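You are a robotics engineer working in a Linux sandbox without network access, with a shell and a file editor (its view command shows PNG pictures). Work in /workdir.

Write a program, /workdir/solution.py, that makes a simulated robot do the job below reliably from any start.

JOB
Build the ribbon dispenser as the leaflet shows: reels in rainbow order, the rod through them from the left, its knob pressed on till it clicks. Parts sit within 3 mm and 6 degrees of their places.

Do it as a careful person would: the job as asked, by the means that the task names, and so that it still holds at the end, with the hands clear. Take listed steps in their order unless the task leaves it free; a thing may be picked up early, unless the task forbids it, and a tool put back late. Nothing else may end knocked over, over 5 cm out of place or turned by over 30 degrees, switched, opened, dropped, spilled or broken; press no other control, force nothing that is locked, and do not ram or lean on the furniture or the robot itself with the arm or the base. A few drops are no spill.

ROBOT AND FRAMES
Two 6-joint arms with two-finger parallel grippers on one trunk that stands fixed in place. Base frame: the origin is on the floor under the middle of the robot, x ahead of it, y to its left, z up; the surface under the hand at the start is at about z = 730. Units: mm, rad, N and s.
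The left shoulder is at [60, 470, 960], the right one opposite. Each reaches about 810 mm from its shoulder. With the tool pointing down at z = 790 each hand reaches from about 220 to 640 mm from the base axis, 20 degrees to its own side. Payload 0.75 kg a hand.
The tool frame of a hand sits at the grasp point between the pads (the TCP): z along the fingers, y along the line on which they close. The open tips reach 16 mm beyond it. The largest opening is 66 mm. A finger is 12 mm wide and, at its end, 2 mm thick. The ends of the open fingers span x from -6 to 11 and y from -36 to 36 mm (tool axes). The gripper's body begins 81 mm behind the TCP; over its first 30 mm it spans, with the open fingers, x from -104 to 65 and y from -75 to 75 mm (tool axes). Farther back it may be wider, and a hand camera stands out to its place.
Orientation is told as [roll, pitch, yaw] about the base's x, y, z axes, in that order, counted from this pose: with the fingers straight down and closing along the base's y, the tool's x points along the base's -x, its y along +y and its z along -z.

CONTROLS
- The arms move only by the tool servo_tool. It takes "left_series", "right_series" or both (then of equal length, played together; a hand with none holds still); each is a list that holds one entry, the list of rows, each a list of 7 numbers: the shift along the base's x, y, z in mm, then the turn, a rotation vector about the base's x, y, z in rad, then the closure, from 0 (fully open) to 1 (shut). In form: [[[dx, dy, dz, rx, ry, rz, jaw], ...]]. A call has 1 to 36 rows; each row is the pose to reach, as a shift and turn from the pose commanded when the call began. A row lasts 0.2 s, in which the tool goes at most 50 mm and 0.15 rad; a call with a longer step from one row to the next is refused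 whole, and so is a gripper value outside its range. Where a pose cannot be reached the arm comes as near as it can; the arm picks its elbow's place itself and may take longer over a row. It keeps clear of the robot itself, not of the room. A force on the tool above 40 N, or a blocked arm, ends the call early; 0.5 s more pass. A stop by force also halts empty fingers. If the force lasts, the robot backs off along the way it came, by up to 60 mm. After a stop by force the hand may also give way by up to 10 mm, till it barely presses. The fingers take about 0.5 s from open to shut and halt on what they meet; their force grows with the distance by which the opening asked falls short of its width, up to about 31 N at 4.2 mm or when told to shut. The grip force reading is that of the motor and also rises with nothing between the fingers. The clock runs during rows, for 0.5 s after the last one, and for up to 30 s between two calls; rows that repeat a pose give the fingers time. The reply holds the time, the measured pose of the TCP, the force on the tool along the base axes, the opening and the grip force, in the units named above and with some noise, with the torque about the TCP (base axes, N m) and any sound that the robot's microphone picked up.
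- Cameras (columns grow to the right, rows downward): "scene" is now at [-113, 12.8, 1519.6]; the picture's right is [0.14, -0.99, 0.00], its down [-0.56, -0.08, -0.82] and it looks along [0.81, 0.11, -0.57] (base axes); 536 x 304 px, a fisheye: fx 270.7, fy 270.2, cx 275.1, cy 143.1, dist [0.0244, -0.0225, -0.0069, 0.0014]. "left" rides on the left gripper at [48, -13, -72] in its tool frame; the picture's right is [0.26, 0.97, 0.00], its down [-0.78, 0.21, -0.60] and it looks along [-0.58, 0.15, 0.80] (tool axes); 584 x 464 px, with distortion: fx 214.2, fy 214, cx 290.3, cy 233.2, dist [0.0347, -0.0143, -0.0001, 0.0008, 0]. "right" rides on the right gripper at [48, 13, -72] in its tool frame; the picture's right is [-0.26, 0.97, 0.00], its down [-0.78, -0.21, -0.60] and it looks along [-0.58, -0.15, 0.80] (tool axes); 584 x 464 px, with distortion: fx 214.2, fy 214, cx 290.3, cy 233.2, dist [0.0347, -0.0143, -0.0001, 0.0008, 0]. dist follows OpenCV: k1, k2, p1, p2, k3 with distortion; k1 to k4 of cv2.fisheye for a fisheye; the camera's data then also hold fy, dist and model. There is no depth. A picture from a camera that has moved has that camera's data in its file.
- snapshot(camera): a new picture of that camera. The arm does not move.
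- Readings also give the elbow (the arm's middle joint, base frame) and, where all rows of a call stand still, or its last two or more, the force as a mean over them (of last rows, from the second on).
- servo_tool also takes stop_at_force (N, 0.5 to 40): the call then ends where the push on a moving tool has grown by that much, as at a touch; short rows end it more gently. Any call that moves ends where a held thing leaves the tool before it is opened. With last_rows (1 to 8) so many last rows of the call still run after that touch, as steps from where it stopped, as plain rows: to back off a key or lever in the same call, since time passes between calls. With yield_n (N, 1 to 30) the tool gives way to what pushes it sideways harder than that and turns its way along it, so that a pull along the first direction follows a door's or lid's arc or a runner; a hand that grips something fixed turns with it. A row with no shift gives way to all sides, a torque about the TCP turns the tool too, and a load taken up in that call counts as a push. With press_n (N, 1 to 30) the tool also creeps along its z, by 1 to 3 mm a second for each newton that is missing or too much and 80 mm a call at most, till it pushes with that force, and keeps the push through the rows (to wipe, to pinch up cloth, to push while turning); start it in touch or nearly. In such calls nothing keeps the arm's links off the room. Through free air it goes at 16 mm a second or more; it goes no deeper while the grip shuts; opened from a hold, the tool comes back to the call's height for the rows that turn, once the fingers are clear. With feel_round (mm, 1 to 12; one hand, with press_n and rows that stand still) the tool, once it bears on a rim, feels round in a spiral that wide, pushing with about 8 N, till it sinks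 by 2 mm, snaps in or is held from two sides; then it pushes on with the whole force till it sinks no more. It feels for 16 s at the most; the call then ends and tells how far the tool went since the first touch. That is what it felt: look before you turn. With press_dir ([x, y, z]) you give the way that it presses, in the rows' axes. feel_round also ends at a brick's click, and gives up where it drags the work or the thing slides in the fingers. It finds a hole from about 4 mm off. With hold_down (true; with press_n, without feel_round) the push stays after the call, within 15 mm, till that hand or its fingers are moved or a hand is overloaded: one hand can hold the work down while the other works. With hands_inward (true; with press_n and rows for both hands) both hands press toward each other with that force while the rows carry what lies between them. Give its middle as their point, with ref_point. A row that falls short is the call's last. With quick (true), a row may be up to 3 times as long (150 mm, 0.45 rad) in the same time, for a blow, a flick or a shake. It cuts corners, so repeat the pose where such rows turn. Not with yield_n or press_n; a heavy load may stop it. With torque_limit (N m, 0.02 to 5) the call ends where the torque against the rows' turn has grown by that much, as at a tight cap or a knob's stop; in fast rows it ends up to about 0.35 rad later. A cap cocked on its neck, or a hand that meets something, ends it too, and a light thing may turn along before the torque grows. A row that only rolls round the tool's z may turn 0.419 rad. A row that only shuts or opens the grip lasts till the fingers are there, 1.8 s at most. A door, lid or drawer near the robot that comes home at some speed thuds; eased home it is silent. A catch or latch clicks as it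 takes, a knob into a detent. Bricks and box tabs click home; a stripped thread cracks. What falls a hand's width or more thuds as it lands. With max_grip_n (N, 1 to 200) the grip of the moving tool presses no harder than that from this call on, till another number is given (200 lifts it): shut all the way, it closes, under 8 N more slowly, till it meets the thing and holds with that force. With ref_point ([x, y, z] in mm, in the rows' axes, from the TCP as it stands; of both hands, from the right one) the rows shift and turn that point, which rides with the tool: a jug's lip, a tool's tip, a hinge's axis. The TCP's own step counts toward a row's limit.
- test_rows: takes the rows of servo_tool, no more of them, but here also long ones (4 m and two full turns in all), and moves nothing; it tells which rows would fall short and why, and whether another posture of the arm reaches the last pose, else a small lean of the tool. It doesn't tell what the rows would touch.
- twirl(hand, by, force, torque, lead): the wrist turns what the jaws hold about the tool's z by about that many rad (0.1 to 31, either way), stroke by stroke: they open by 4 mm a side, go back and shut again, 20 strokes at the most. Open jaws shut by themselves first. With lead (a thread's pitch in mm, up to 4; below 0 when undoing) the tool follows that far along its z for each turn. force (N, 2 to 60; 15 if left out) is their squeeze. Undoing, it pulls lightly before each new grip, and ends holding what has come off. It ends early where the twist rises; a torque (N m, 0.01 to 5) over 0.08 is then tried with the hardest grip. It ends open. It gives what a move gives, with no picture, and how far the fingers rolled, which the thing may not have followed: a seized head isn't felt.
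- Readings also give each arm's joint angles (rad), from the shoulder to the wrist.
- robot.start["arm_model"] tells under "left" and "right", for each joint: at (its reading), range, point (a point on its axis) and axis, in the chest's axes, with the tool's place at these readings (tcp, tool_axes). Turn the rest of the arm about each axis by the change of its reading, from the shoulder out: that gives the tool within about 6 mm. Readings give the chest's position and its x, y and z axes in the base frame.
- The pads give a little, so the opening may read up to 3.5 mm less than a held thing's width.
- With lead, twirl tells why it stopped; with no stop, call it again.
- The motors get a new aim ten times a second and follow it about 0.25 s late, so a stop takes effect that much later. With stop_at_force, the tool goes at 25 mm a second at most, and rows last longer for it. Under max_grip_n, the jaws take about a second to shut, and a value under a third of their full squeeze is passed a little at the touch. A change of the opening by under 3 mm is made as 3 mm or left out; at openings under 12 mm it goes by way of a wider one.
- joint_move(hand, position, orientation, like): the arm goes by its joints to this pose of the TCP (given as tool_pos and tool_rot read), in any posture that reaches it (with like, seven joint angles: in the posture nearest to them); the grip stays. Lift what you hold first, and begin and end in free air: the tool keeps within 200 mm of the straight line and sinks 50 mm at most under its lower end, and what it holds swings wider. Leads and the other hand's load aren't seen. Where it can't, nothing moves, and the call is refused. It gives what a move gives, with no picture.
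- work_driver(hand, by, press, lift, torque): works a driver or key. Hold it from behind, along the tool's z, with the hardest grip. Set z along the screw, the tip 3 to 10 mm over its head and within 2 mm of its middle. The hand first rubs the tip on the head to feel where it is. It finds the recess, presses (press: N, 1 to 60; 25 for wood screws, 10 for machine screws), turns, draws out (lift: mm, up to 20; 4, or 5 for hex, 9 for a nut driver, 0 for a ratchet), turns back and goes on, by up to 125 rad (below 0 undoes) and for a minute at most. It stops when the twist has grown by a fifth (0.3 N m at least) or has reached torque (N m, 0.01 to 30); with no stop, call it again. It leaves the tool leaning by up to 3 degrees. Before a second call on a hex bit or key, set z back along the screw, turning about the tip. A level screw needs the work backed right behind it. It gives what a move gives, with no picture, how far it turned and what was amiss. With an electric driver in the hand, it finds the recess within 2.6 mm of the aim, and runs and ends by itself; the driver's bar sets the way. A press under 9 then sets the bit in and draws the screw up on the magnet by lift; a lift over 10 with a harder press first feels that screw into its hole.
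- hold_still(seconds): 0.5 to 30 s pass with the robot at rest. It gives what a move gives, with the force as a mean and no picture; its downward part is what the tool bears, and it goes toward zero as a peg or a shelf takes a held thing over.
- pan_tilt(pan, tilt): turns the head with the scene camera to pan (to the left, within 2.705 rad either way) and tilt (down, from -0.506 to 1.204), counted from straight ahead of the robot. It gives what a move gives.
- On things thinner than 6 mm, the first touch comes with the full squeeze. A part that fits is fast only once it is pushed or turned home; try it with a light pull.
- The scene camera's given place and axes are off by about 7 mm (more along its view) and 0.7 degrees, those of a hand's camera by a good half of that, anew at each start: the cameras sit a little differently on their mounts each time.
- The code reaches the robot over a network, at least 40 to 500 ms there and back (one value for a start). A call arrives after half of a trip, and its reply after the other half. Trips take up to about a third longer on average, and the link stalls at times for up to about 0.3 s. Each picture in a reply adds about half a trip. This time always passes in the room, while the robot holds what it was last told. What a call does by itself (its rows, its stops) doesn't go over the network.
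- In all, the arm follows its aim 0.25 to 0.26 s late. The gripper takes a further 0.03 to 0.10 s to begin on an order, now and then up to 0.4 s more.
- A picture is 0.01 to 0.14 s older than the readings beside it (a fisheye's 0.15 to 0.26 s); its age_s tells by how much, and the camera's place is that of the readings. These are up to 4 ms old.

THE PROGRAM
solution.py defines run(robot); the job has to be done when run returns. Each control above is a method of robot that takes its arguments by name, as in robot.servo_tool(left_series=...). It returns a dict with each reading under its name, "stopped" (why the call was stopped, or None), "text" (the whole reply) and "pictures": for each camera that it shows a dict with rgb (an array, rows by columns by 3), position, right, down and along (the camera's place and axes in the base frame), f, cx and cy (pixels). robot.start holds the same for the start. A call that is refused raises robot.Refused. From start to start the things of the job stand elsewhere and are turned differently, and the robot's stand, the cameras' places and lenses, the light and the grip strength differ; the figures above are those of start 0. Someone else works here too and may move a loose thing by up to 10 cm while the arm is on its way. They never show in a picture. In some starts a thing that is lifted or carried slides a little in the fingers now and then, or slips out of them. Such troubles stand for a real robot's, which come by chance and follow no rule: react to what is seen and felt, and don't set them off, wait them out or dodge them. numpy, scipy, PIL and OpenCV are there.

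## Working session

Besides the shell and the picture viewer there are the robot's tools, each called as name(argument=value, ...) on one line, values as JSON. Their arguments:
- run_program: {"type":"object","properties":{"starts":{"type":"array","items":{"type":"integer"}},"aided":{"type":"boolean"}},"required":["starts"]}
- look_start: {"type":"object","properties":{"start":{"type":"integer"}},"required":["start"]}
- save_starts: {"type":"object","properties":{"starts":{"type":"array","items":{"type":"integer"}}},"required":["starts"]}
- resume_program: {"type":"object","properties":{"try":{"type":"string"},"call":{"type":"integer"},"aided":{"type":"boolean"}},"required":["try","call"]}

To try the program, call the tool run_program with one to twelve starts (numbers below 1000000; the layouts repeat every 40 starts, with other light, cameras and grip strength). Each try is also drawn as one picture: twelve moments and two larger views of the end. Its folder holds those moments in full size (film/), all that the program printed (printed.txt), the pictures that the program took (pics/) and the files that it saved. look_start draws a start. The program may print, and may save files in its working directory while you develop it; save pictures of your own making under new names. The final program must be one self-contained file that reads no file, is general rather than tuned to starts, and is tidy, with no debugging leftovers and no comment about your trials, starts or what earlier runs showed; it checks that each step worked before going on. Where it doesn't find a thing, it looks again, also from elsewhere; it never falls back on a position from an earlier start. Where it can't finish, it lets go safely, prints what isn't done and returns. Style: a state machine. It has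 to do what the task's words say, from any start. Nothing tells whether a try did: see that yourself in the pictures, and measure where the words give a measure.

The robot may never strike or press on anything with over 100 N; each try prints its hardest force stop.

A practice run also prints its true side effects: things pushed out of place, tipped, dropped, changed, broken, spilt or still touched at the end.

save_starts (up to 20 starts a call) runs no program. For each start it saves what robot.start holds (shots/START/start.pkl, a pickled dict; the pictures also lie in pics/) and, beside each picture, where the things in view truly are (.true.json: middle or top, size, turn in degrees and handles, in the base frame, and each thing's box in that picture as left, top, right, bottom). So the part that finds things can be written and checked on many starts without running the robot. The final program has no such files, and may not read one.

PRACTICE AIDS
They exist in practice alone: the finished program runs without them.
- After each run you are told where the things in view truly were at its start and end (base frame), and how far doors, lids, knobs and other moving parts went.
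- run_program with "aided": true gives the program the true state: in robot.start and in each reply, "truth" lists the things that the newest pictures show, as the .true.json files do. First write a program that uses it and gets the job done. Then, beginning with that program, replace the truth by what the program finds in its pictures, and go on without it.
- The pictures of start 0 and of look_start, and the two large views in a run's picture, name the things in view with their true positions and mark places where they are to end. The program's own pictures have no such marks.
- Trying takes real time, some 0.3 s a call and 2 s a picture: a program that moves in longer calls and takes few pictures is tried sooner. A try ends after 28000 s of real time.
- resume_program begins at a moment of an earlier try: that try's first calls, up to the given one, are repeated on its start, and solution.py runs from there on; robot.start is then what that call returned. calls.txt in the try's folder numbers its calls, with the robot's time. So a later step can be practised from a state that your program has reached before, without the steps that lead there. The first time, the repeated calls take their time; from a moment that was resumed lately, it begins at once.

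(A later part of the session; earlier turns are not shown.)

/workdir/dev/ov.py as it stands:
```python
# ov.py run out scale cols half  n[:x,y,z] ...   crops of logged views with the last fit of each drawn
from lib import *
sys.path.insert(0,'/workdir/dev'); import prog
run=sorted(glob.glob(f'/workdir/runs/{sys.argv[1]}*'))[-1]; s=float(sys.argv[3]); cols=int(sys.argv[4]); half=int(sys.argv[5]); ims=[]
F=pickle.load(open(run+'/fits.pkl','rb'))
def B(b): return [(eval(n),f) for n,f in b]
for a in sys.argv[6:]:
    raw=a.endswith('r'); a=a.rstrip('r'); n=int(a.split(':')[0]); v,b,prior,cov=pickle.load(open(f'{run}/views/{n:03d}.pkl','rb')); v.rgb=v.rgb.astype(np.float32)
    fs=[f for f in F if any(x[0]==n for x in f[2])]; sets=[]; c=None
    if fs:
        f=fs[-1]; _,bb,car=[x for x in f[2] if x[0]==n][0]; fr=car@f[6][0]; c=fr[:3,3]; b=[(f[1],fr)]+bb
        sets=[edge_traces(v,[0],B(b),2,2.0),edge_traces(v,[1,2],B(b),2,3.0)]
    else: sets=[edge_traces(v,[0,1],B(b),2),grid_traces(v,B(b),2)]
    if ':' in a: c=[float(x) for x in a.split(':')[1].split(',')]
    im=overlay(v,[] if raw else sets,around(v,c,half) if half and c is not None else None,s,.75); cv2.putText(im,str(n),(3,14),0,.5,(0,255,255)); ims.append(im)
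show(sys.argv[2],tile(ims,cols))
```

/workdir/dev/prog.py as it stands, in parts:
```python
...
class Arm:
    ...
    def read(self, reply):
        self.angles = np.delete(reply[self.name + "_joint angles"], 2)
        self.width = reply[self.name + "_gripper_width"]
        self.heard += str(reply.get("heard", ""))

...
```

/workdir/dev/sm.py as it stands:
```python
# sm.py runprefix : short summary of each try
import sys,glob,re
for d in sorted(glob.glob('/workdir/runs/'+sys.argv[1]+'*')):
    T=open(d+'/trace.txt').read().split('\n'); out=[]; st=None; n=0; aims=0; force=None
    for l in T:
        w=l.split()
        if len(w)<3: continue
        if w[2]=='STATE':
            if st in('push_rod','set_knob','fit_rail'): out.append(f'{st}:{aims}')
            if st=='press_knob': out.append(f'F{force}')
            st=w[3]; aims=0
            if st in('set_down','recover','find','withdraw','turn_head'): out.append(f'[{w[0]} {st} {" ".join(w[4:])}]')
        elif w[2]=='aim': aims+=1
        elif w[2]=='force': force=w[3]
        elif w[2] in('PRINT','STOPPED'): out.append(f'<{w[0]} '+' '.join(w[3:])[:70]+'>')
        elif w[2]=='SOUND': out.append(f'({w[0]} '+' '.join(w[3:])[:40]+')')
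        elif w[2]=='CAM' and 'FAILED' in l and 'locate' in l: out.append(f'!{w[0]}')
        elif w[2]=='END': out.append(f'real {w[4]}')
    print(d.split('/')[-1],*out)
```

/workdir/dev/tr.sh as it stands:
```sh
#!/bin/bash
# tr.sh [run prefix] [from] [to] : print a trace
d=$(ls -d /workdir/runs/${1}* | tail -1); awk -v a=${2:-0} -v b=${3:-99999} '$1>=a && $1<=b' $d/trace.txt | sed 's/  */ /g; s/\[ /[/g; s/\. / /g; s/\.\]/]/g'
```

run_program(starts=[8,10,12,13,18,20,23,25,27,30,34,38])

```text
start 8: the program ran to its end; ended at 825 s after 342 calls; force stops 0; side effects: none; picture: runs/034_start8/film.png
truly, at the start (base frame, mm): end cheek middle [575.0, 360.0, 777.0], turned -90.0 degrees; end cheek middle [575.0, 280.0, 777.0], turned -90.0 degrees; red satin reel middle [575.0, -190.0, 763.0], turned 8.0 degrees; orange satin reel middle [475.0, -250.0, 763.0], turned 10.0 degrees; yellow satin reel middle [475.0, -130.0, 763.0], turned 14.0 degrees; green satin reel middle [575.0, -130.0, 763.0], turned 10.0 degrees; blue satin reel middle [475.0, -190.0, 763.0], turned 11.0 degrees; purple satin reel middle [575.0, -250.0, 763.0], turned 7.0 degrees; reel rod middle [404.0, 317.0, 753.0], turned 0.0 degrees; tie rail middle [365.0, 50.0, 741.0], turned -92.0 degrees; rod knob middle [371.0, -190.0, 747.0], turned 180.0 degrees; dispenser base middle [500.0, 50.0, 752.0], turned -90.0 degrees; ribbon project board middle [470.0, 70.0, 741.0], turned -90.0 degrees; folded yellow t-shirt middle [505.0, -455.0, 761.0], turned -89.0 degrees
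truly, at the end (base frame, mm): end cheek middle [499.0, 126.0, 781.0], turned -90.0 degrees; end cheek middle [500.0, -27.0, 781.0], turned -90.0 degrees; red satin reel middle [500.0, 106.0, 779.0], turned 0.0 degrees; orange satin reel middle [500.0, 84.0, 779.0], turned 0.0 degrees; yellow satin reel middle [500.0, 61.0, 779.0], turned 0.0 degrees; green satin reel middle [500.0, 37.0, 779.0], turned 0.0 degrees; blue satin reel middle [500.0, 15.0, 779.0], turned 0.0 degrees; purple satin reel middle [500.0, -7.0, 779.0], turned 0.0 degrees; reel rod middle [500.0, 54.0, 778.0], turned 0.0 degrees; tie rail middle [500.0, 50.0, 819.0], turned -90.0 degrees; rod knob middle [501.0, -43.0, 778.0], turned -180.0 degrees; folded yellow t-shirt middle [505.0, -455.0, 761.0], turned -89.0 degrees; folded yellow t-shirt middle [515.0, -451.0, 740.0], turned -91.0 degrees
the rail has not gone onto both pegs
the dispenser is built

start 10: the program ran to its end; ended at 919 s after 361 calls; force stops 0; side effects: none; picture: runs/034_start10/film.png
truly, at the start (base frame, mm): end cheek middle [625.0, 260.0, 777.0], turned -90.0 degrees; end cheek middle [625.0, 180.0, 777.0], turned -90.0 degrees; red satin reel middle [625.0, -290.0, 763.0], turned 9.0 degrees; orange satin reel middle [525.0, -350.0, 763.0], turned 10.0 degrees; yellow satin reel middle [525.0, -230.0, 763.0], turned 15.0 degrees; green satin reel middle [625.0, -230.0, 763.0], turned 11.0 degrees; blue satin reel middle [525.0, -290.0, 763.0], turned 12.0 degrees; purple satin reel middle [625.0, -350.0, 763.0], turned 7.0 degrees; reel rod middle [454.0, 217.0, 753.0], turned 0.0 degrees; tie rail middle [462.0, -43.0, 741.0], turned -104.0 degrees; rod knob middle [421.0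, -290.0, 747.0], turned 180.0 degrees; folded yellow t-shirt middle [555.0, -555.0, 761.0], turned -89.0 degrees; folded yellow t-shirt middle [565.0, -551.0, 740.0], turned -91.0 degrees; ribbon project board middle [520.0, -30.0, 741.0], turned -90.0 degrees; dispenser base middle [550.0, -50.0, 752.0], turned -90.0 degrees
truly, at the end (base frame, mm): end cheek middle [549.0, 26.0, 781.0], turned -90.0 degrees; end cheek middle [549.0, -127.0, 781.0], turned -90.0 degrees; red satin reel middle [549.0, 5.0, 779.0], turned 0.0 degrees; orange satin reel middle [549.0, -17.0, 779.0], turned 0.0 degrees; yellow satin reel middle [549.0, -39.0, 779.0], turned -1.0 degrees; green satin reel middle [549.0, -63.0, 779.0], turned -11.0 degrees; blue satin reel middle [549.0, -85.0, 779.0], turned 0.0 degrees; purple satin reel middle [549.0, -108.0, 779.0], turned 0.0 degrees; reel rod middle [549.0, -46.0, 778.0], turned 0.0 degrees; tie rail middle [549.0, -50.0, 819.0], turned -90.0 degrees; folded yellow t-shirt middle [555.0, -555.0, 761.0], turned -89.0 degrees; folded yellow t-shirt middle [565.0, -551.0, 740.0], turned -91.0 degrees
the green reel has not gone into its pocket
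the rod is not seen to sit as it should
no grasp is found for the tie rail
the rod is not seen to sit as it should
the dispenser is built

start 12: the program ran to its end; ended at 773 s after 345 calls; force stops 0; side effects: none; picture: runs/034_start12/film.png
truly, at the start (base frame, mm): end cheek middle [525.0, 310.0, 777.0], turned -90.0 degrees; end cheek middle [525.0, 230.0, 777.0], turned -90.0 degrees; red satin reel middle [525.0, -240.0, 763.0], turned 10.0 degrees; orange satin reel middle [425.0, -300.0, 763.0], turned 11.0 degrees; yellow satin reel middle [425.0, -180.0, 763.0], turned 16.0 degrees; green satin reel middle [525.0, -180.0, 763.0], turned 12.0 degrees; blue satin reel middle [425.0, -240.0, 763.0], turned 13.0 degrees; purple satin reel middle [525.0, -300.0, 763.0], turned 8.0 degrees; reel rod middle [354.0, 267.0, 753.0], turned 0.0 degrees; tie rail middle [330.0, -88.0, 741.0], turned -67.0 degrees; rod knob middle [321.0, -240.0, 747.0], turned 180.0 degrees; ribbon project board middle [420.0, 20.0, 741.0], turned -90.0 degrees; dispenser base middle [450.0, 0.0, 752.0], turned -90.0 degrees
truly, at the end (base frame, mm): end cheek middle [450.0, 76.0, 781.0], turned -90.0 degrees; end cheek middle [450.0, -77.0, 781.0], turned -90.0 degrees; red satin reel middle [450.0, 56.0, 779.0], turned 0.0 degrees; orange satin reel middle [450.0, 34.0, 779.0], turned 0.0 degrees; yellow satin reel middle [450.0, 11.0, 779.0], turned 0.0 degrees; green satin reel middle [450.0, -12.0, 779.0], turned 0.0 degrees; blue satin reel middle [450.0, -34.0, 779.0], turned -164.0 degrees; purple satin reel middle [450.0, -57.0, 779.0], turned -1.0 degrees; reel rod middle [450.0, 3.0, 778.0], turned 0.0 degrees; tie rail middle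 [450.0, -1.0, 819.0], turned -90.0 degrees; rod knob middle [449.0, -93.0, 778.0], turned 180.0 degrees; folded yellow t-shirt middle [455.0, -505.0, 761.0], turned -89.0 degrees; folded yellow t-shirt middle [465.0, -501.0, 740.0], turned -91.0 degrees
the dispenser is built

start 13: the program ran to its end; ended at 796 s after 365 calls; force stops 0; side effects: none; picture: runs/034_start13/film.png
truly, at the start (base frame, mm): end cheek middle [475.0, 160.0, 777.0], turned -90.0 degrees; end cheek middle [475.0, 80.0, 777.0], turned -90.0 degrees; red satin reel middle [475.0, -390.0, 763.0], turned 10.0 degrees; orange satin reel middle [375.0, -450.0, 763.0], turned 11.0 degrees; yellow satin reel middle [375.0, -330.0, 763.0], turned 17.0 degrees; green satin reel middle [475.0, -330.0, 763.0], turned 12.0 degrees; blue satin reel middle [375.0, -390.0, 763.0], turned 13.0 degrees; purple satin reel middle [475.0, -450.0, 763.0], turned 8.0 degrees; reel rod middle [304.0, 117.0, 753.0], turned 0.0 degrees; tie rail middle [268.0, -204.0, 741.0], turned -141.0 degrees; rod knob middle [271.0, -390.0, 747.0], turned 180.0 degrees; ribbon project board middle [370.0, -130.0, 741.0], turned -90.0 degrees; dispenser base middle [400.0, -150.0, 752.0], turned -90.0 degrees; folded yellow t-shirt middle [405.0, -655.0, 761.0], turned -89.0 degrees; folded yellow t-shirt middle [415.0, -651.0, 740.0], turned -91.0 degrees; dispenser leaflet middle [715.0, -55.0, 863.0], turned -86.0 degrees
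truly, at the end (base frame, mm): end cheek middle [401.0, -74.0, 781.0], turned -90.0 degrees; end cheek middle [401.0, -227.0, 781.0], turned -91.0 degrees; red satin reel middle [401.0, -94.0, 779.0], turned 0.0 degrees; orange satin reel middle [401.0, -117.0, 779.0], turned -180.0 degrees; yellow satin reel middle [401.0, -140.0, 779.0], turned -180.0 degrees; green satin reel middle [401.0, -161.0, 779.0], turned 0.0 degrees; blue satin reel middle [401.0, -184.0, 779.0], turned 0.0 degrees; purple satin reel middle [401.0, -207.0, 779.0], turned -180.0 degrees; reel rod middle [400.0, -147.0, 778.0], turned 0.0 degrees; tie rail middle [401.0, -151.0, 819.0], turned -90.0 degrees; rod knob middle [400.0, -244.0, 778.0], turned 1.0 degrees; folded yellow t-shirt middle [405.0, -655.0, 761.0], turned -89.0 degrees; dispenser base middle [401.0, -151.0, 752.0], turned -90.0 degrees; folded yellow t-shirt middle [415.0, -651.0, 740.0], turned -91.0 degrees; ribbon project board middle [371.0, -130.0, 741.0], turned -90.0 degrees
the tie rail is not where it was
the dispenser is built

start 18: the program ran to its end; ended at 702 s after 271 calls; force stops 0; side effects: none; picture: runs/034_start18/film.png
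truly, at the start (base frame, mm): end cheek middle [575.0, 310.0, 777.0], turned -90.0 degrees; end cheek middle [575.0, 230.0, 777.0], turned -90.0 degrees; red satin reel middle [575.0, -240.0, 763.0], turned 9.0 degrees; orange satin reel middle [475.0, -300.0, 763.0], turned 11.0 degrees; yellow satin reel middle [475.0, -180.0, 763.0], turned 16.0 degrees; green satin reel middle [575.0, -180.0, 763.0], turned 12.0 degrees; blue satin reel middle [475.0, -240.0, 763.0], turned 13.0 degrees; purple satin reel middle [575.0, -300.0, 763.0], turned 8.0 degrees; reel rod middle [404.0, 267.0, 753.0], turned 0.0 degrees; tie rail middle [390.0, -85.0, 741.0], turned 100.0 degrees; rod knob middle [371.0, -240.0, 747.0], turned 180.0 degrees; ribbon project board middle [470.0, 20.0, 741.0], turned -90.0 degrees; dispenser base middle [500.0, 0.0, 752.0], turned -90.0 degrees; folded yellow t-shirt middle [505.0, -504.0, 761.0], turned -89.0 degrees; folded yellow t-shirt middle [515.0, -500.0, 740.0], turned -91.0 degrees
truly, at the end (base frame, mm): end cheek middle [499.0, 77.0, 781.0], turned -90.0 degrees; end cheek middle [508.0, -76.0, 788.0], turned -90.0 degrees; red satin reel middle [500.0, 58.0, 779.0], turned 0.0 degrees; orange satin reel middle [500.0, 34.0, 779.0], turned 0.0 degrees; yellow satin reel middle [500.0, 12.0, 779.0], turned 0.0 degrees; green satin reel middle [500.0, -11.0, 779.0], turned -180.0 degrees; blue satin reel middle [500.0, -33.0, 779.0], turned 0.0 degrees; purple satin reel middle [500.0, -56.0, 779.0], turned 0.0 degrees; reel rod middle [404.0, 267.0, 753.0], turned 0.0 degrees; tie rail middle [390.0, -85.0, 741.0], turned 100.0 degrees; rod knob middle [371.0, -240.0, 747.0], turned 180.0 degrees; folded yellow t-shirt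 middle [505.0, -504.0, 761.0], turned -89.0 degrees; folded yellow t-shirt middle [515.0, -500.0, 740.0], turned -91.0 degrees
the cheek has slid in the fingers
the cheek has slid in the fingers
the cheek is not seen to sit as it should
no grasp is found for the cheek
no grasp is found for the cheek
no grasp is found for the cheek
no grasp is found for the cheek
no grasp is found for the cheek
no grasp is found for the cheek
no grasp is found for the cheek
no grasp is found for the cheek
not done: cheek, rod, knob, tie rail

start 20: the program ran to its end; ended at 1204 s after 497 calls; force stops 0; side effects: none; picture: runs/034_start20/film.png
truly, at the start (base frame, mm): end cheek middle [625.0, 210.0, 777.0], turned -90.0 degrees; end cheek middle [625.0, 130.0, 777.0], turned -90.0 degrees; red satin reel middle [625.0, -340.0, 763.0], turned 10.0 degrees; orange satin reel middle [525.0, -400.0, 763.0], turned 11.0 degrees; yellow satin reel middle [525.0, -280.0, 763.0], turned 17.0 degrees; green satin reel middle [625.0, -280.0, 763.0], turned 12.0 degrees; blue satin reel middle [525.0, -340.0, 763.0], turned 13.0 degrees; purple satin reel middle [625.0, -400.0, 763.0], turned 8.0 degrees; reel rod middle [454.0, 167.0, 753.0], turned 0.0 degrees; tie rail middle [424.0, -191.0, 741.0], turned 118.0 degrees; rod knob middle [421.0, -340.0, 747.0], turned 180.0 degrees; dispenser base middle [550.0, -100.0, 752.0], turned -90.0 degrees; ribbon project board middle [520.0, -80.0, 741.0], turned -90.0 degrees; folded yellow t-shirt middle [555.0, -605.0, 761.0], turned -89.0 degrees; folded yellow t-shirt middle [565.0, -601.0, 740.0], turned -91.0 degrees
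truly, at the end (base frame, mm): end cheek middle [550.0, -24.0, 781.0], turned -90.0 degrees; end cheek middle [550.0, -177.0, 781.0], turned -90.0 degrees; red satin reel middle [550.0, -44.0, 779.0], turned 0.0 degrees; orange satin reel middle [550.0, -67.0, 779.0], turned 0.0 degrees; yellow satin reel middle [550.0, -90.0, 779.0], turned -1.0 degrees; green satin reel middle [550.0, -113.0, 779.0], turned 0.0 degrees; blue satin reel middle [550.0, -134.0, 779.0], turned 0.0 degrees; purple satin reel middle [550.0, -158.0, 779.0], turned -180.0 degrees; reel rod middle [551.0, -97.0, 778.0], turned 0.0 degrees; tie rail middle [551.0, -101.0, 819.0], turned -90.0 degrees; folded yellow t-shirt middle [555.0, -605.0, 761.0], turned -89.0 degrees; folded yellow t-shirt middle [565.0, -601.0, 740.0], turned -91.0 degrees; dispenser base middle [550.0, -101.0, 752.0], turned -90.0 degrees
the cheek has slid in the fingers
the red reel has not gone into its pocket
the orange reel has slid in the fingers
the orange reel has not gone into its pocket
the rod is not seen to sit as it should
the rod is not seen to sit as it should
the tie rail is not seen to sit as it should
the tie rail is not where it was
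the tie rail is not where it was
the tie rail is not where it was
the tie rail is not where it was
the tie rail is not where it was
the tie rail is not where it was
the tie rail is not where it was
the tie rail is not where it was
the tie rail is not where it was
the tie rail is not where it was
the rod is not seen to sit as it should
not done: tie rail

start 23: the program ran to its end; ended at 803 s after 344 calls; force stops 0; side effects: none; picture: runs/034_start23/film.png
truly, at the start (base frame, mm): end cheek middle [475.0, 310.0, 777.0], turned -90.0 degrees; end cheek middle [475.0, 230.0, 777.0], turned -90.0 degrees; red satin reel middle [475.0, -240.0, 763.0], turned 8.0 degrees; orange satin reel middle [375.0, -300.0, 763.0], turned 10.0 degrees; yellow satin reel middle [375.0, -180.0, 763.0], turned 14.0 degrees; green satin reel middle [475.0, -180.0, 763.0], turned 10.0 degrees; blue satin reel middle [375.0, -240.0, 763.0], turned 12.0 degrees; purple satin reel middle [475.0, -300.0, 763.0], turned 7.0 degrees; reel rod middle [304.0, 267.0, 753.0], turned 0.0 degrees; tie rail middle [318.0, 8.0, 741.0], turned -96.0 degrees; rod knob middle [271.0, -240.0, 747.0], turned 180.0 degrees; dispenser base middle [400.0, 0.0, 752.0], turned -90.0 degrees; ribbon project board middle [370.0, 20.0, 741.0], turned -90.0 degrees; folded yellow t-shirt middle [405.0, -505.0, 761.0], turned -89.0 degrees; folded yellow t-shirt middle [415.0, -501.0, 740.0], turned -91.0 degrees; dispenser leaflet middle [717.0, 53.0, 863.0], turned -91.0 degrees
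truly, at the end (base frame, mm): end cheek middle [400.0, 76.0, 781.0], turned -90.0 degrees; end cheek middle [400.0, -76.0, 781.0], turned -90.0 degrees; red satin reel middle [399.0, 56.0, 779.0], turned 180.0 degrees; orange satin reel middle [399.0, 33.0, 779.0], turned 0.0 degrees; yellow satin reel middle [399.0, 10.0, 779.0], turned 0.0 degrees; green satin reel middle [399.0, -11.0, 779.0], turned 180.0 degrees; blue satin reel middle [399.0, -33.0, 779.0], turned 180.0 degrees; purple satin reel middle [399.0, -56.0, 779.0], turned 180.0 degrees; reel rod middle [401.0, 4.0, 778.0], turned 0.0 degrees; tie rail middle [400.0, 0.0, 819.0], turned -90.0 degrees; rod knob middle [400.0, -92.0, 778.0], turned 180.0 degrees; folded yellow t-shirt middle [405.0, -505.0, 761.0], turned -89.0 degrees; folded yellow t-shirt middle [415.0, -501.0, 740.0], turned -91.0 degrees
the green reel is not seen to sit as it should
the dispenser is built

start 25: the program ran to its end; ended at 1060 s after 494 calls; force stops 0; side effects: none; picture: runs/034_start25/film.png
truly, at the start (base frame, mm): end cheek middle [525.0, 260.0, 777.0], turned -90.0 degrees; end cheek middle [525.0, 180.0, 777.0], turned -90.0 degrees; red satin reel middle [525.0, -290.0, 763.0], turned 9.0 degrees; orange satin reel middle [425.0, -350.0, 763.0], turned 11.0 degrees; yellow satin reel middle [425.0, -230.0, 763.0], turned 17.0 degrees; green satin reel middle [525.0, -230.0, 763.0], turned 12.0 degrees; blue satin reel middle [425.0, -290.0, 763.0], turned 13.0 degrees; purple satin reel middle [525.0, -350.0, 763.0], turned 8.0 degrees; reel rod middle [354.0, 217.0, 753.0], turned 0.0 degrees; tie rail middle [311.0, -12.0, 741.0], turned 83.0 degrees; rod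 knob middle [321.0, -290.0, 747.0], turned 180.0 degrees; ribbon project board middle [420.0, -30.0, 741.0], turned -90.0 degrees; dispenser base middle [450.0, -50.0, 752.0], turned -90.0 degrees; folded yellow t-shirt middle [455.0, -555.0, 761.0], turned -89.0 degrees; folded yellow t-shirt middle [465.0, -551.0, 740.0], turned -91.0 degrees
truly, at the end (base frame, mm): end cheek middle [450.0, 28.0, 781.0], turned -90.0 degrees; end cheek middle [450.0, -124.0, 782.0], turned -90.0 degrees; red satin reel middle [450.0, 8.0, 779.0], turned 0.0 degrees; orange satin reel middle [450.0, -15.0, 779.0], turned 0.0 degrees; yellow satin reel middle [450.0, -38.0, 779.0], turned 0.0 degrees; green satin reel middle [450.0, -60.0, 779.0], turned 180.0 degrees; blue satin reel middle [450.0, -83.0, 779.0], turned 0.0 degrees; purple satin reel middle [450.0, -105.0, 779.0], turned 180.0 degrees; reel rod middle [451.0, -44.0, 778.0], turned 0.0 degrees; tie rail middle [344.0, -97.0, 741.0], turned 92.0 degrees; rod knob middle [451.0, -141.0, 778.0], turned -179.0 degrees; folded yellow t-shirt middle [455.0, -555.0, 761.0], turned -89.0 degrees; folded yellow t-shirt middle [465.0, -551.0, 740.0], turned -91.0 degrees
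the orange reel has not gone into its pocket
the tie rail is not where it was
the tie rail is not between the fingers
the rail has not gone onto both pegs
the rail has not gone onto both pegs
the rail has not gone onto both pegs
the rail has not gone onto both pegs
the rail has not gone onto both pegs
the rail has not gone onto both pegs
the rail has not gone onto both pegs
the rail has not gone onto both pegs
the rail has not gone onto both pegs
not done: tie rail

start 27: the program ran to its end; ended at 794 s after 348 calls; force stops 0; side effects: none; picture: runs/034_start27/film.png
truly, at the start (base frame, mm): end cheek middle [525.0, 160.0, 777.0], turned -90.0 degrees; end cheek middle [525.0, 80.0, 777.0], turned -90.0 degrees; red satin reel middle [525.0, -390.0, 763.0], turned 9.0 degrees; orange satin reel middle [425.0, -450.0, 763.0], turned 11.0 degrees; yellow satin reel middle [425.0, -330.0, 763.0], turned 16.0 degrees; green satin reel middle [525.0, -330.0, 763.0], turned 12.0 degrees; blue satin reel middle [425.0, -390.0, 763.0], turned 13.0 degrees; purple satin reel middle [525.0, -450.0, 763.0], turned 8.0 degrees; reel rod middle [354.0, 117.0, 753.0], turned 0.0 degrees; tie rail middle [342.0, -263.0, 741.0], turned 68.0 degrees; rod knob middle [321.0, -390.0, 747.0], turned 180.0 degrees; ribbon project board middle [420.0, -130.0, 741.0], turned -90.0 degrees; dispenser base middle [450.0, -150.0, 752.0], turned -90.0 degrees
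truly, at the end (base frame, mm): end cheek middle [450.0, -74.0, 781.0], turned -90.0 degrees; end cheek middle [450.0, -227.0, 781.0], turned -90.0 degrees; red satin reel middle [450.0, -94.0, 779.0], turned -180.0 degrees; orange satin reel middle [450.0, -116.0, 779.0], turned -180.0 degrees; yellow satin reel middle [450.0, -139.0, 779.0], turned 0.0 degrees; green satin reel middle [450.0, -161.0, 779.0], turned 0.0 degrees; blue satin reel middle [450.0, -184.0, 779.0], turned 0.0 degrees; purple satin reel middle [450.0, -206.0, 779.0], turned 0.0 degrees; reel rod middle [449.0, -146.0, 778.0], turned 0.0 degrees; tie rail middle [450.0, -151.0, 819.0], turned 90.0 degrees; folded yellow t-shirt middle [455.0, -655.0, 761.0], turned -89.0 degrees; folded yellow t-shirt middle [465.0, -651.0, 740.0], turned -91.0 degrees; dispenser base middle [450.0, -150.0, 752.0], turned -90.0 degrees; ribbon project board middle [420.0, -130.0, 741.0], turned -90.0 degrees
the dispenser is built

start 30: the program ran to its end; ended at 830 s after 378 calls; force stops 0; side effects: none; picture: runs/034_start30/film.png
truly, at the start (base frame, mm): end cheek middle [625.0, 210.0, 777.0], turned -90.0 degrees; end cheek middle [625.0, 130.0, 777.0], turned -90.0 degrees; red satin reel middle [625.0, -340.0, 763.0], turned 10.0 degrees; orange satin reel middle [525.0, -400.0, 763.0], turned 11.0 degrees; yellow satin reel middle [525.0, -280.0, 763.0], turned 17.0 degrees; green satin reel middle [625.0, -280.0, 763.0], turned 13.0 degrees; blue satin reel middle [525.0, -340.0, 763.0], turned 14.0 degrees; purple satin reel middle [625.0, -400.0, 763.0], turned 8.0 degrees; reel rod middle [454.0, 167.0, 753.0], turned 0.0 degrees; tie rail middle [413.0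, -217.0, 741.0], turned 63.0 degrees; rod knob middle [421.0, -340.0, 747.0], turned 180.0 degrees; ribbon project board middle [520.0, -80.0, 741.0], turned -90.0 degrees; dispenser base middle [550.0, -100.0, 752.0], turned -90.0 degrees
truly, at the end (base frame, mm): end cheek middle [551.0, -23.0, 781.0], turned -90.0 degrees; end cheek middle [550.0, -177.0, 781.0], turned -91.0 degrees; red satin reel middle [550.0, -45.0, 779.0], turned 0.0 degrees; orange satin reel middle [550.0, -67.0, 779.0], turned 0.0 degrees; yellow satin reel middle [550.0, -90.0, 779.0], turned 0.0 degrees; green satin reel middle [550.0, -112.0, 779.0], turned 180.0 degrees; blue satin reel middle [550.0, -135.0, 779.0], turned 180.0 degrees; purple satin reel middle [550.0, -158.0, 779.0], turned 180.0 degrees; reel rod middle [551.0, -96.0, 778.0], turned 0.0 degrees; tie rail middle [550.0, -100.0, 819.0], turned 90.0 degrees; folded yellow t-shirt middle [555.0, -605.0, 761.0], turned -89.0 degrees; folded yellow t-shirt middle [565.0, -601.0, 740.0], turned -91.0 degrees
the dispenser is built

start 34: the program ran to its end; ended at 1216 s after 460 calls; force stops 0; side effects: none; picture: runs/034_start34/film.png
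truly, at the start (base frame, mm): end cheek middle [525.0, 360.0, 777.0], turned -90.0 degrees; end cheek middle [525.0, 280.0, 777.0], turned -90.0 degrees; red satin reel middle [525.0, -190.0, 763.0], turned 9.0 degrees; orange satin reel middle [425.0, -250.0, 763.0], turned 10.0 degrees; yellow satin reel middle [425.0, -130.0, 763.0], turned 15.0 degrees; green satin reel middle [525.0, -130.0, 763.0], turned 11.0 degrees; blue satin reel middle [425.0, -190.0, 763.0], turned 12.0 degrees; purple satin reel middle [525.0, -250.0, 763.0], turned 7.0 degrees; reel rod middle [354.0, 317.0, 753.0], turned 0.0 degrees; tie rail middle [338.0, 79.0, 741.0], turned -58.0 degrees; rod knob middle [321.0, -190.0, 747.0], turned 180.0 degrees; ribbon project board middle [420.0, 70.0, 741.0], turned -90.0 degrees; dispenser base middle [450.0, 50.0, 752.0], turned -90.0 degrees
truly, at the end (base frame, mm): end cheek middle [450.0, 128.0, 781.0], turned -90.0 degrees; end cheek middle [451.0, -25.0, 781.0], turned -90.0 degrees; red satin reel middle [450.0, 108.0, 779.0], turned 0.0 degrees; orange satin reel middle [450.0, 84.0, 779.0], turned 0.0 degrees; yellow satin reel middle [450.0, 62.0, 779.0], turned 0.0 degrees; green satin reel middle [450.0, 40.0, 779.0], turned 0.0 degrees; blue satin reel middle [450.0, 17.0, 779.0], turned 0.0 degrees; purple satin reel middle [450.0, -6.0, 779.0], turned 0.0 degrees; reel rod middle [451.0, 55.0, 778.0], turned 0.0 degrees; tie rail middle [338.0, 80.0, 741.0], turned -58.0 degrees; rod knob middle [299.0, 44.0, 747.0], turned 85.0 degrees; folded yellow t-shirt middle [455.0, -455.0, 761.0], turned -89.0 degrees; folded yellow t-shirt middle [465.0, -450.0, 740.0], turned -91.0 degrees; ribbon project board middle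 [420.0, 71.0, 741.0], turned -90.0 degrees
the knob is not where it was
the knob does not go in
the rod's head is not where it was
the rod's head is not where it was
the rod's head is not where it was
the rod's head is not where it was
the rod's head is not where it was
the knob has slid in the fingers
the rod's head is not where it was
the rod's head is not where it was
the rod's head is not where it was
not done: knob, tie rail

start 38: the program ran to its end; ended at 163 s after 64 calls; force stops 0; side effects: none; picture: runs/034_start38/film.png
truly, at the start (base frame, mm): end cheek middle [625.0, 210.0, 777.0], turned -90.0 degrees; end cheek middle [625.0, 130.0, 777.0], turned -90.0 degrees; red satin reel middle [625.0, -340.0, 763.0], turned 9.0 degrees; orange satin reel middle [525.0, -400.0, 763.0], turned 10.0 degrees; yellow satin reel middle [525.0, -280.0, 763.0], turned 15.0 degrees; green satin reel middle [625.0, -280.0, 763.0], turned 11.0 degrees; blue satin reel middle [525.0, -340.0, 763.0], turned 12.0 degrees; purple satin reel middle [625.0, -400.0, 763.0], turned 7.0 degrees; reel rod middle [454.0, 167.0, 753.0], turned 0.0 degrees; tie rail middle [455.0, -65.0, 741.0], turned 108.0 degrees; rod knob middle [421.0, -340.0, 747.0], turned 180.0 degrees; dispenser base middle [550.0, -100.0, 752.0], turned -90.0 degrees; ribbon project board middle [520.0, -80.0, 741.0], turned -90.0 degrees; folded yellow t-shirt middle [555.0, -605.0, 761.0], turned -89.0 degrees; folded yellow t-shirt middle [565.0, -601.0, 740.0], turned -91.0 degrees
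truly, at the end (base frame, mm): end cheek middle [625.0, 210.0, 777.0], turned -90.0 degrees; end cheek middle [625.0, 130.0, 777.0], turned -90.0 degrees; red satin reel middle [625.0, -340.0, 763.0], turned 9.0 degrees; orange satin reel middle [525.0, -400.0, 763.0], turned 10.0 degrees; yellow satin reel middle [525.0, -280.0, 763.0], turned 15.0 degrees; green satin reel middle [625.0, -280.0, 763.0], turned 11.0 degrees; blue satin reel middle [525.0, -340.0, 763.0], turned 12.0 degrees; purple satin reel middle [625.0, -400.0, 763.0], turned 7.0 degrees; reel rod middle [454.0, 167.0, 753.0], turned 0.0 degrees; tie rail middle [455.0, -65.0, 741.0], turned 108.0 degrees; rod knob middle [421.0, -340.0, 747.0], turned 180.0 degrees; folded yellow t-shirt middle [555.0, -605.0, 761.0], turned -89.0 degrees; folded yellow t-shirt middle [565.0, -601.0, 740.0], turned -91.0 degrees
no grasp is found for the cheek
no grasp is found for the cheek
no grasp is found for the cheek
no grasp is found for the cheek
no grasp is found for the cheek
no grasp is found for the cheek
no grasp is found for the cheek
no grasp is found for the cheek
no grasp is found for the cheek
no grasp is found for the cheek
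no grasp is found for the cheek
not done: cheek, cheek, red reel, orange reel, yellow reel, green reel, blue reel, purple reel, rod, knob, tie rail
```

```bash
cd /workdir/dev; python3 sm.py 034 | cut -c1-420; grep -a -e plan -e PRINT ../runs/034_start38/trace.txt | head -5;  ./tr.sh 034_start38 24 36 | grep -v -e colour | sed 's/ sd \[.*//' | cut -c1-150 | head -24
```

```text
034_start10 [38 set_down cheek] <172 the green reel has not gone into its pocket> [172 recover green reel] [173 withdraw green reel] push_rod:15 set_knob:2 <289 stopped in row 7 (right hand): the arm was blocked; the commanded pose> <290 stopped in row 8 (right hand): the arm was blocked; the commanded pose> <291 stopped in row 7 (right hand): the arm was blocked; the commanded pose> <292 stopped in row 8 (left hand)
034_start12 [40 set_down cheek] push_rod:17 set_knob:2 (284 ['heard: snap']) F21 fit_rail:3 <345 the dispenser is built> real 829
034_start13 [41 set_down cheek] [84 set_down cheek] push_rod:17 set_knob:4 (313 ['heard: snap']) F16 <334 the tie rail is not where it was> [334 recover tie rail] [335 find tie rail] fit_rail:2 <365 the dispenser is built> real 887
034_start18 [40 set_down cheek] <63 the cheek has slid in the fingers> [63 recover cheek] [64 withdraw cheek] <69 the cheek has slid in the fingers> [69 recover cheek] [70 withdraw cheek] <242 the cheek is not seen to sit as it should> [242 find cheek] <247 no grasp is found for the cheek> [247 recover cheek] [248 find cheek] <250 no grasp is found for the cheek> [250 recover cheek] [251 find cheek] <253 no grasp is 
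034_start20 !20 [39 set_down cheek] <41 the cheek has slid in the fingers> [41 recover cheek] [42 withdraw cheek] [44 set_down cheek] [55 find cheek] [92 set_down cheek] <141 the red reel has not gone into its pocket> [141 recover red reel] [142 withdraw red reel] <168 the orange reel has slid in the fingers> [168 recover orange reel] [169 withdraw orange reel] <178 the orange reel has not gone into its pocket> [178 
034_start23 [39 set_down cheek] push_rod:20 set_knob:4 (284 ['heard: snap']) F16 fit_rail:6 <342 the green reel is not seen to sit as it should> <344 the dispenser is built> real 845
034_start25 [38 set_down cheek] <131 the orange reel has not gone into its pocket> [131 recover orange reel] [132 withdraw orange reel] push_rod:17 set_knob:2 (293 ['heard: snap']) F11 <320 the tie rail is not where it was> [320 recover tie rail] [321 find tie rail] <327 the tie rail is not between the fingers> [327 recover tie rail] [330 find tie rail] <348 the rail has not gone onto both pegs> fit_rail:2 [348 recov
034_start27 [39 set_down cheek] [81 set_down cheek] push_rod:16 set_knob:5 <294 stopped in row 8 (left hand): the arm was blocked (hand on something o> (294 ['heard: snap']) F29 fit_rail:5 <348 the dispenser is built> real 851
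034_start30 [39 set_down cheek] [86 set_down cheek] push_rod:26 set_knob:5 (321 ['heard: snap']) F11 fit_rail:2 <378 the dispenser is built> real 930
034_start34 push_rod:32 <261 the knob is not where it was> [261 recover knob] [262 find knob] <366 the knob does not go in> set_knob:36 [366 recover knob] [368 withdraw knob] <376 the rod's head is not where it was> [376 recover knob] [377 withdraw knob] <385 the rod's head is not where it was> [385 recover knob] [386 withdraw knob] <394 the rod's head is not where it was> [394 recover knob] [395 withdraw knob] <403 
034_start38 <31 no grasp is found for the cheek> [31 recover cheek] [32 find cheek] <34 no grasp is found for the cheek> [34 recover cheek] [35 find cheek] <37 no grasp is found for the cheek> [37 recover cheek] [38 find cheek] <40 no grasp is found for the cheek> [40 recover cheek] [41 find cheek] <43 no grasp is found for the cheek> [43 recover cheek] [44 find cheek] <46 no grasp is found for the cheek> [46 recover
034_start8 push_rod:14 set_knob:2 (267 ['heard: snap']) F16 <313 the rail has not gone onto both pegs> fit_rail:6 [313 recover tie rail] [314 withdraw tie rail] fit_rail:2 <342 the dispenser is built> real 915
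 31  104 plan right 0.3 take [  2.   0. -10.] cam [-10.   0.  -2.] leave [  2.   0. -10.] cam [-10.   0.  -2.] [  0.  -76.4   4. ] tcp [ 2.2  0.  48.4] 0.0s
 31  104 plan right 2.8 take [ 8.  0. -6.] cam [-6.  0. -8.] leave [ 8.  0. -6.] cam [-6.  0. -8.] [  0.  -76.4   4. ] tcp [ 0.1  0.  49.3] 0.0s
 31  104 plan right 0.3 take [  2.   0. -10.] cam [-10.   0.  -2.] leave [  2.   0. -10.] cam [-10.   0.  -2.] [  0.  -76.4   4. ] tcp [ 2.2  0.  48.4] 0.0s
 31  104 plan right 1.7 take [ 5.  0. -9.] cam [-9.  0. -5.] leave [ 5.  0. -9.] cam [-9.  0. -5.] [  0.  -76.4   4. ] tcp [ 1.3  0.  49. ] 0.0s
 31  104 plan right 0.2 take [  2.   0. -10.] cam [-10.   0.  -2.] leave [  2.   0. -10.] cam [-10.   0.  -2.] [  0.  -76.4   4. ] tcp [ 2.2  0.  48.4] 0.0s
 24 84 move l 33 at [-197.6 237.1 80.8] err [0.1 0.6 1.1 -0.2 0 -0.1] F [3 -4 -1]
 25 84 CAM locate ok 0.96 6/7 [-1.3 0.8 -0.5 0.1 0 0 ] s1 0.8s
 26 92 move l 31 at [-73.5 202.7 96.5] err [0.2 0.4 0.2 -0 0.3 -0 ] F [-6 5 0]
 27 92 cam 1.15 0/1 [1.4 -0.4 0.7 -0.1 0.2 -0.1] s1 0.1s
 28 96 move l 16 at [-36 240.7 93.2] err [-0.5 1.1 -1 0.1 0.1 -0.2] F [6 -4 -2]
 29 96 cam 1.15 0/1 [0.2 0.1 0.1 -0 -0 -0.1] s0 0.5s
 30 104 move l 33 at [-102.6 252.5 106.6] err [0.8 0.4 -0.4 0.1 -0.2 0.1] F [-3 3 1]
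 31 104 cam 1.19 0/1 [0.5 0.1 0.2 0 0.1 0 ] s0 0.1s
 31 104 fit BASE 1517 0.73 [0 0.1 0 0 -0 -0 ]
 31 104 fit RAIL 159 0.85 [-0.5 1.4 -0.4 0.3 -0.7 3.4]
 31 104 fit RAIL 156 0.85 [-0.5 1.4 -0.4 0.3 -0.7 3.4]
 31 104 fit RAIL 156 0.85 [-0.5 1.5 -0.4 0.3 -0.7 -4.1]
 31 104 fit RAIL 156 0.85 [-0.5 1.4 -0.4 0.3 -0.7 -4.1]
 31 104 fit RAIL 80 0.42 [-3 2.1 1.1 -2.3 5.4 -3.8]
 31 104 fit RAIL 78 0.41 [-2.9 2.1 1 -2.1 5.1 -3.7]
 31 104 STATE choose 
 31 104 STATE prepare cheek
 31 104 plan right 0.3 take [2 0 -10] cam [-10 0 -2] leave [2 0 -10] cam [-10 0 -2] [0 -76.4 4 ] tcp [2.2 0 48.4] 0.0s
 31 104 plan right 2.8 take [8 0 -6] cam [-6 0 -8] leave [8 0 -6] cam [-6 0 -8] [0 -76.4 4 ] tcp [0.1 0 49.3] 0.0s
 31 104 plan right 0.3 take [2 0 -10] cam [-10 0 -2] leave [2 0 -10] cam [-10 0 -2] [0 -76.4 4 ] tcp [2.2 0 48.4] 0.0s
 31 104 plan right 1.7 take [5 0 -9] cam [-9 0 -5] leave [5 0 -9] cam [-9 0 -5] [0 -76.4 4 ] tcp [1.3 0 49 ] 0.0s
 31 104 plan right 0.2 take [2 0 -10] cam [-10 0 -2] leave [2 0 -10] cam [-10 0 -2] [0 -76.4 4 ] tcp [2.2 0 48.4] 0.0s
 31 104 plan right 0.2 take [2 0 -10] cam [-10 0 -2] leave [2 0 -10] cam [-10 0 -2] [0 -76.4 4 ] tcp [2.2 0 48.4] 0.0s
 31 104 plan right 1.0 take [5 0 -9] cam [-9 0 -5] leave [5 0 -9] cam [-9 0 -5] [0 -76.4 4 ] tcp [1.3 0 49 ] 0.0s
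```

```bash
cd /workdir/dev; export OMP_NUM_THREADS=1 OPENBLAS_NUM_THREADS=1; cat > tq.sh <<'E'
#!/bin/bash
# compact trace: of a run of fits at one call only the best is shown
/workdir/dev/tr.sh $1 $2 $3 | grep -v -e colour -e ' plan ' | sed 's/ sd \[.*//' | awk '{ if ($3=="fit") { k=$1" "$4; if (k!=pk) { if (best!="") print best" x"n; best=""; bs=-1; n=0; pk=k } n++; if ($5+0>bs) {bs=$5+0; best=$0} } else { if (best!="") print best" x"n; best=""; pk=""; print } } END { if (best!="") print best" x"n }' | cut -d' ' -f2- | sed -e 's/^\([0-9]*\) [0-9]* /\1 /' | cut -c1-130
E
chmod +x tq.sh; cat tr.sh; ./tq.sh 034_start18 56 86
```

```text
#!/bin/bash
# tr.sh [run prefix] [from] [to] : print a trace
d=$(ls -d /workdir/runs/${1}* | tail -1); awk -v a=${2:-0} -v b=${3:-99999} '$1>=a && $1<=b' $d/trace.txt | sed 's/  */ /g; s/\[ /[/g; s/\. / /g; s/\.\]/]/g'
56 move r 8 at [-103.8 46 49.4] err [-0.9 0.4 0 -0.2 0.2 -0 ] F [-4 -6 1]
57 cam 1.00 0/1 [-0.1 0.1 -0 0 0 0 ] s0 0.1s
57 fit CHEEK 101 0.68 [0.1 -0.1 -0.1 -0.2 -0.1 0 ] x1
58 jaw r 0 9.3
59 cam 1.01 0/1 [0 -0 0.2 0 0 0 ] s0 0.1s
59 fit CHEEK 25 0.17 [0.6 -0.4 0.1 -0.8 0.2 -0.2] x1
60 move r 7 at [-102.5 48.3 83.9] err [0.1 -0.2 -1 -0.2 0 0.1] F [0 1 -4]
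60 STATE review_grip cheek
61 cam 1.13 0/1 [-0.2 -0.1 -0 0 0 0 ] s0 0.1s
61 fit CHEEK 57 0.37 [-7.2 0.2 3.5 1.2 -4.9 1.7] x37
61 STATE seat_cheek cheek
62 move r 22 at [-0.9 -75.7 84 ] err [0.1 -0.2 -0.4 0.1 -0 -0.3] F [0 1 1]
63 cam 1.14 0/1 [-0.2 -0.3 0.1 0.1 -0 0.1] s0 0.1s
63 fit BASE 152 0.65 [0 0 -0 -0 0 -0] x1
63 fit CHEEK 63 0.39 [-0.3 -0.6 0.4 0.5 -1.5 -0.9] x37
63 PRINT the cheek has slid in the fingers
63 STATE recover cheek
64 STATE withdraw cheek
65 move r 15 at [1.9 -77.4 89.5] err [-0.9 -1.7 -2.2 -0.2 -0.2 -0 ] F [-4 -5 1]
65 STATE review_grip cheek
66 cam 1.18 0/1 [-0.1 -0.2 -0.1 0.1 -0 0 ] s0 0.2s
66 fit CHEEK 50 0.44 [1.7 0.4 -1.1 -2.2 1 0.5] x37
66 STATE seat_cheek cheek
68 move r 36 at [-16.1 -79.1 89.3] err [0.2 0.2 0.8 -0 -0.3 -0.1] F [0 0 1]
69 cam 1.08 0/1 [-0.3 -0.3 -0.2 0 -0.2 -0 ] s0 0.1s
69 fit BASE 93 0.55 [0.1 -0 -0 0 -0 0 ] x1
69 fit CHEEK 71 0.45 [0.9 0.2 3.3 -0.6 6.5 1.8] x37
69 PRINT the cheek has slid in the fingers
69 STATE recover cheek
70 STATE withdraw cheek
73 move r 88 at [-56.8 -121.6 90.4] err [0.2 0.2 -1.1 -0.3 0 0.4] F [-4 -2 -1]
73 STATE review_grip cheek
74 cam 1.20 0/1 [0.3 0.1 -0.4 -0 0.2 0.1] s1 0.1s
74 fit CHEEK 56 0.35 [4.5 -0.3 -0.5 0.4 3.5 -0.1] x37
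74 STATE seat_cheek cheek
76 move r 56 at [0.7 -74.8 96.7] err [0 -1.1 0 -0.2 0.2 0.4] F [2 3 -2]
77 cam 1.16 0/1 [0.3 -0 0.1 0.1 0.1 -0 ] s0 0.1s
77 fit BASE 168 0.69 [-0.1 0 0.1 -0 0 0 ] x1
77 fit CHEEK 71 0.51 [-0 -0 -0 0 0.3 0 ] x5
78 move r 13 at [-4.2 -70.6 82.9] err [-0.9 -1.6 -2.3 0 0.3 -0.5] F [-2 -5 0]
79 cam 1.08 0/1 [0.2 -0.1 0.1 0.1 0 0 ] s0 0.1s
79 fit CHEEK 74 0.45 [5.9 -0.5 -2 0.3 6.9 -0.4] x37
80 move r 2 at [-2.6 -68.6 83.2] err [1 0.5 0.5 0.3 -0.1 0.1] F [0 0 1]
81 move r 1 at [-3.2 -70.8 82.7] err [0.4 -1.7 -0 -0.3 0 -0.1] F [0 0 -2]
82 move r 1 at [-3.5 -68.3 83.1] err [0.1 0.7 0.5 0.1 -0.1 0.2] F [2 1 -1]
83 press r err [-3.9 -2.6 -0.9 -0.7 0.3 -0 ] want [0 -0 -3] F [-11 -9 14]
84 cam 0.98 0/1 [-0.8 -0.6 -0.3 0.1 -0.2 0.1] s1 0.1s
84 fit CHEEK 41 0.36 [0.5 0.2 0.2 0.2 0.2 -0.8] x37
84 STATE release cheek
86 jaw r 26 26.2
```

```bash
cd /workdir/dev; export OMP_NUM_THREADS=1 OPENBLAS_NUM_THREADS=1; ./tq.sh 034_start18 87 89; python3 - <<'E'
import re
s=open('ov.py').read()
s=s.replace("f=fs[-1];","f=max(fs,key=lambda f:f[6][2]);")
open('ov.py','w').write(s)
E
python3 ov.py 034_start18 a 1.6 4 105 57 59 61 66 77 79 84 88
```

```text
87 move r 9 at [-27.3 -78.3 108 ] err [1.3 -0.5 -0.4 0.2 -0.1 0 ] F [4 5 -2]
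87 STATE check cheek
88 cam 1.07 0/1 [-0.6 -0.4 -0.5 0 -0.2 0 ] s1 0.3s
88 fit CHEEK 60 0.49 [0.6 -0.5 0.4 -0.4 1 -1.8] x1
88 inspect cheek True [0.6 -0.5 0.4]
88 STATE choose cheek
88 STATE prepare cheek
88 STATE take cheek
```

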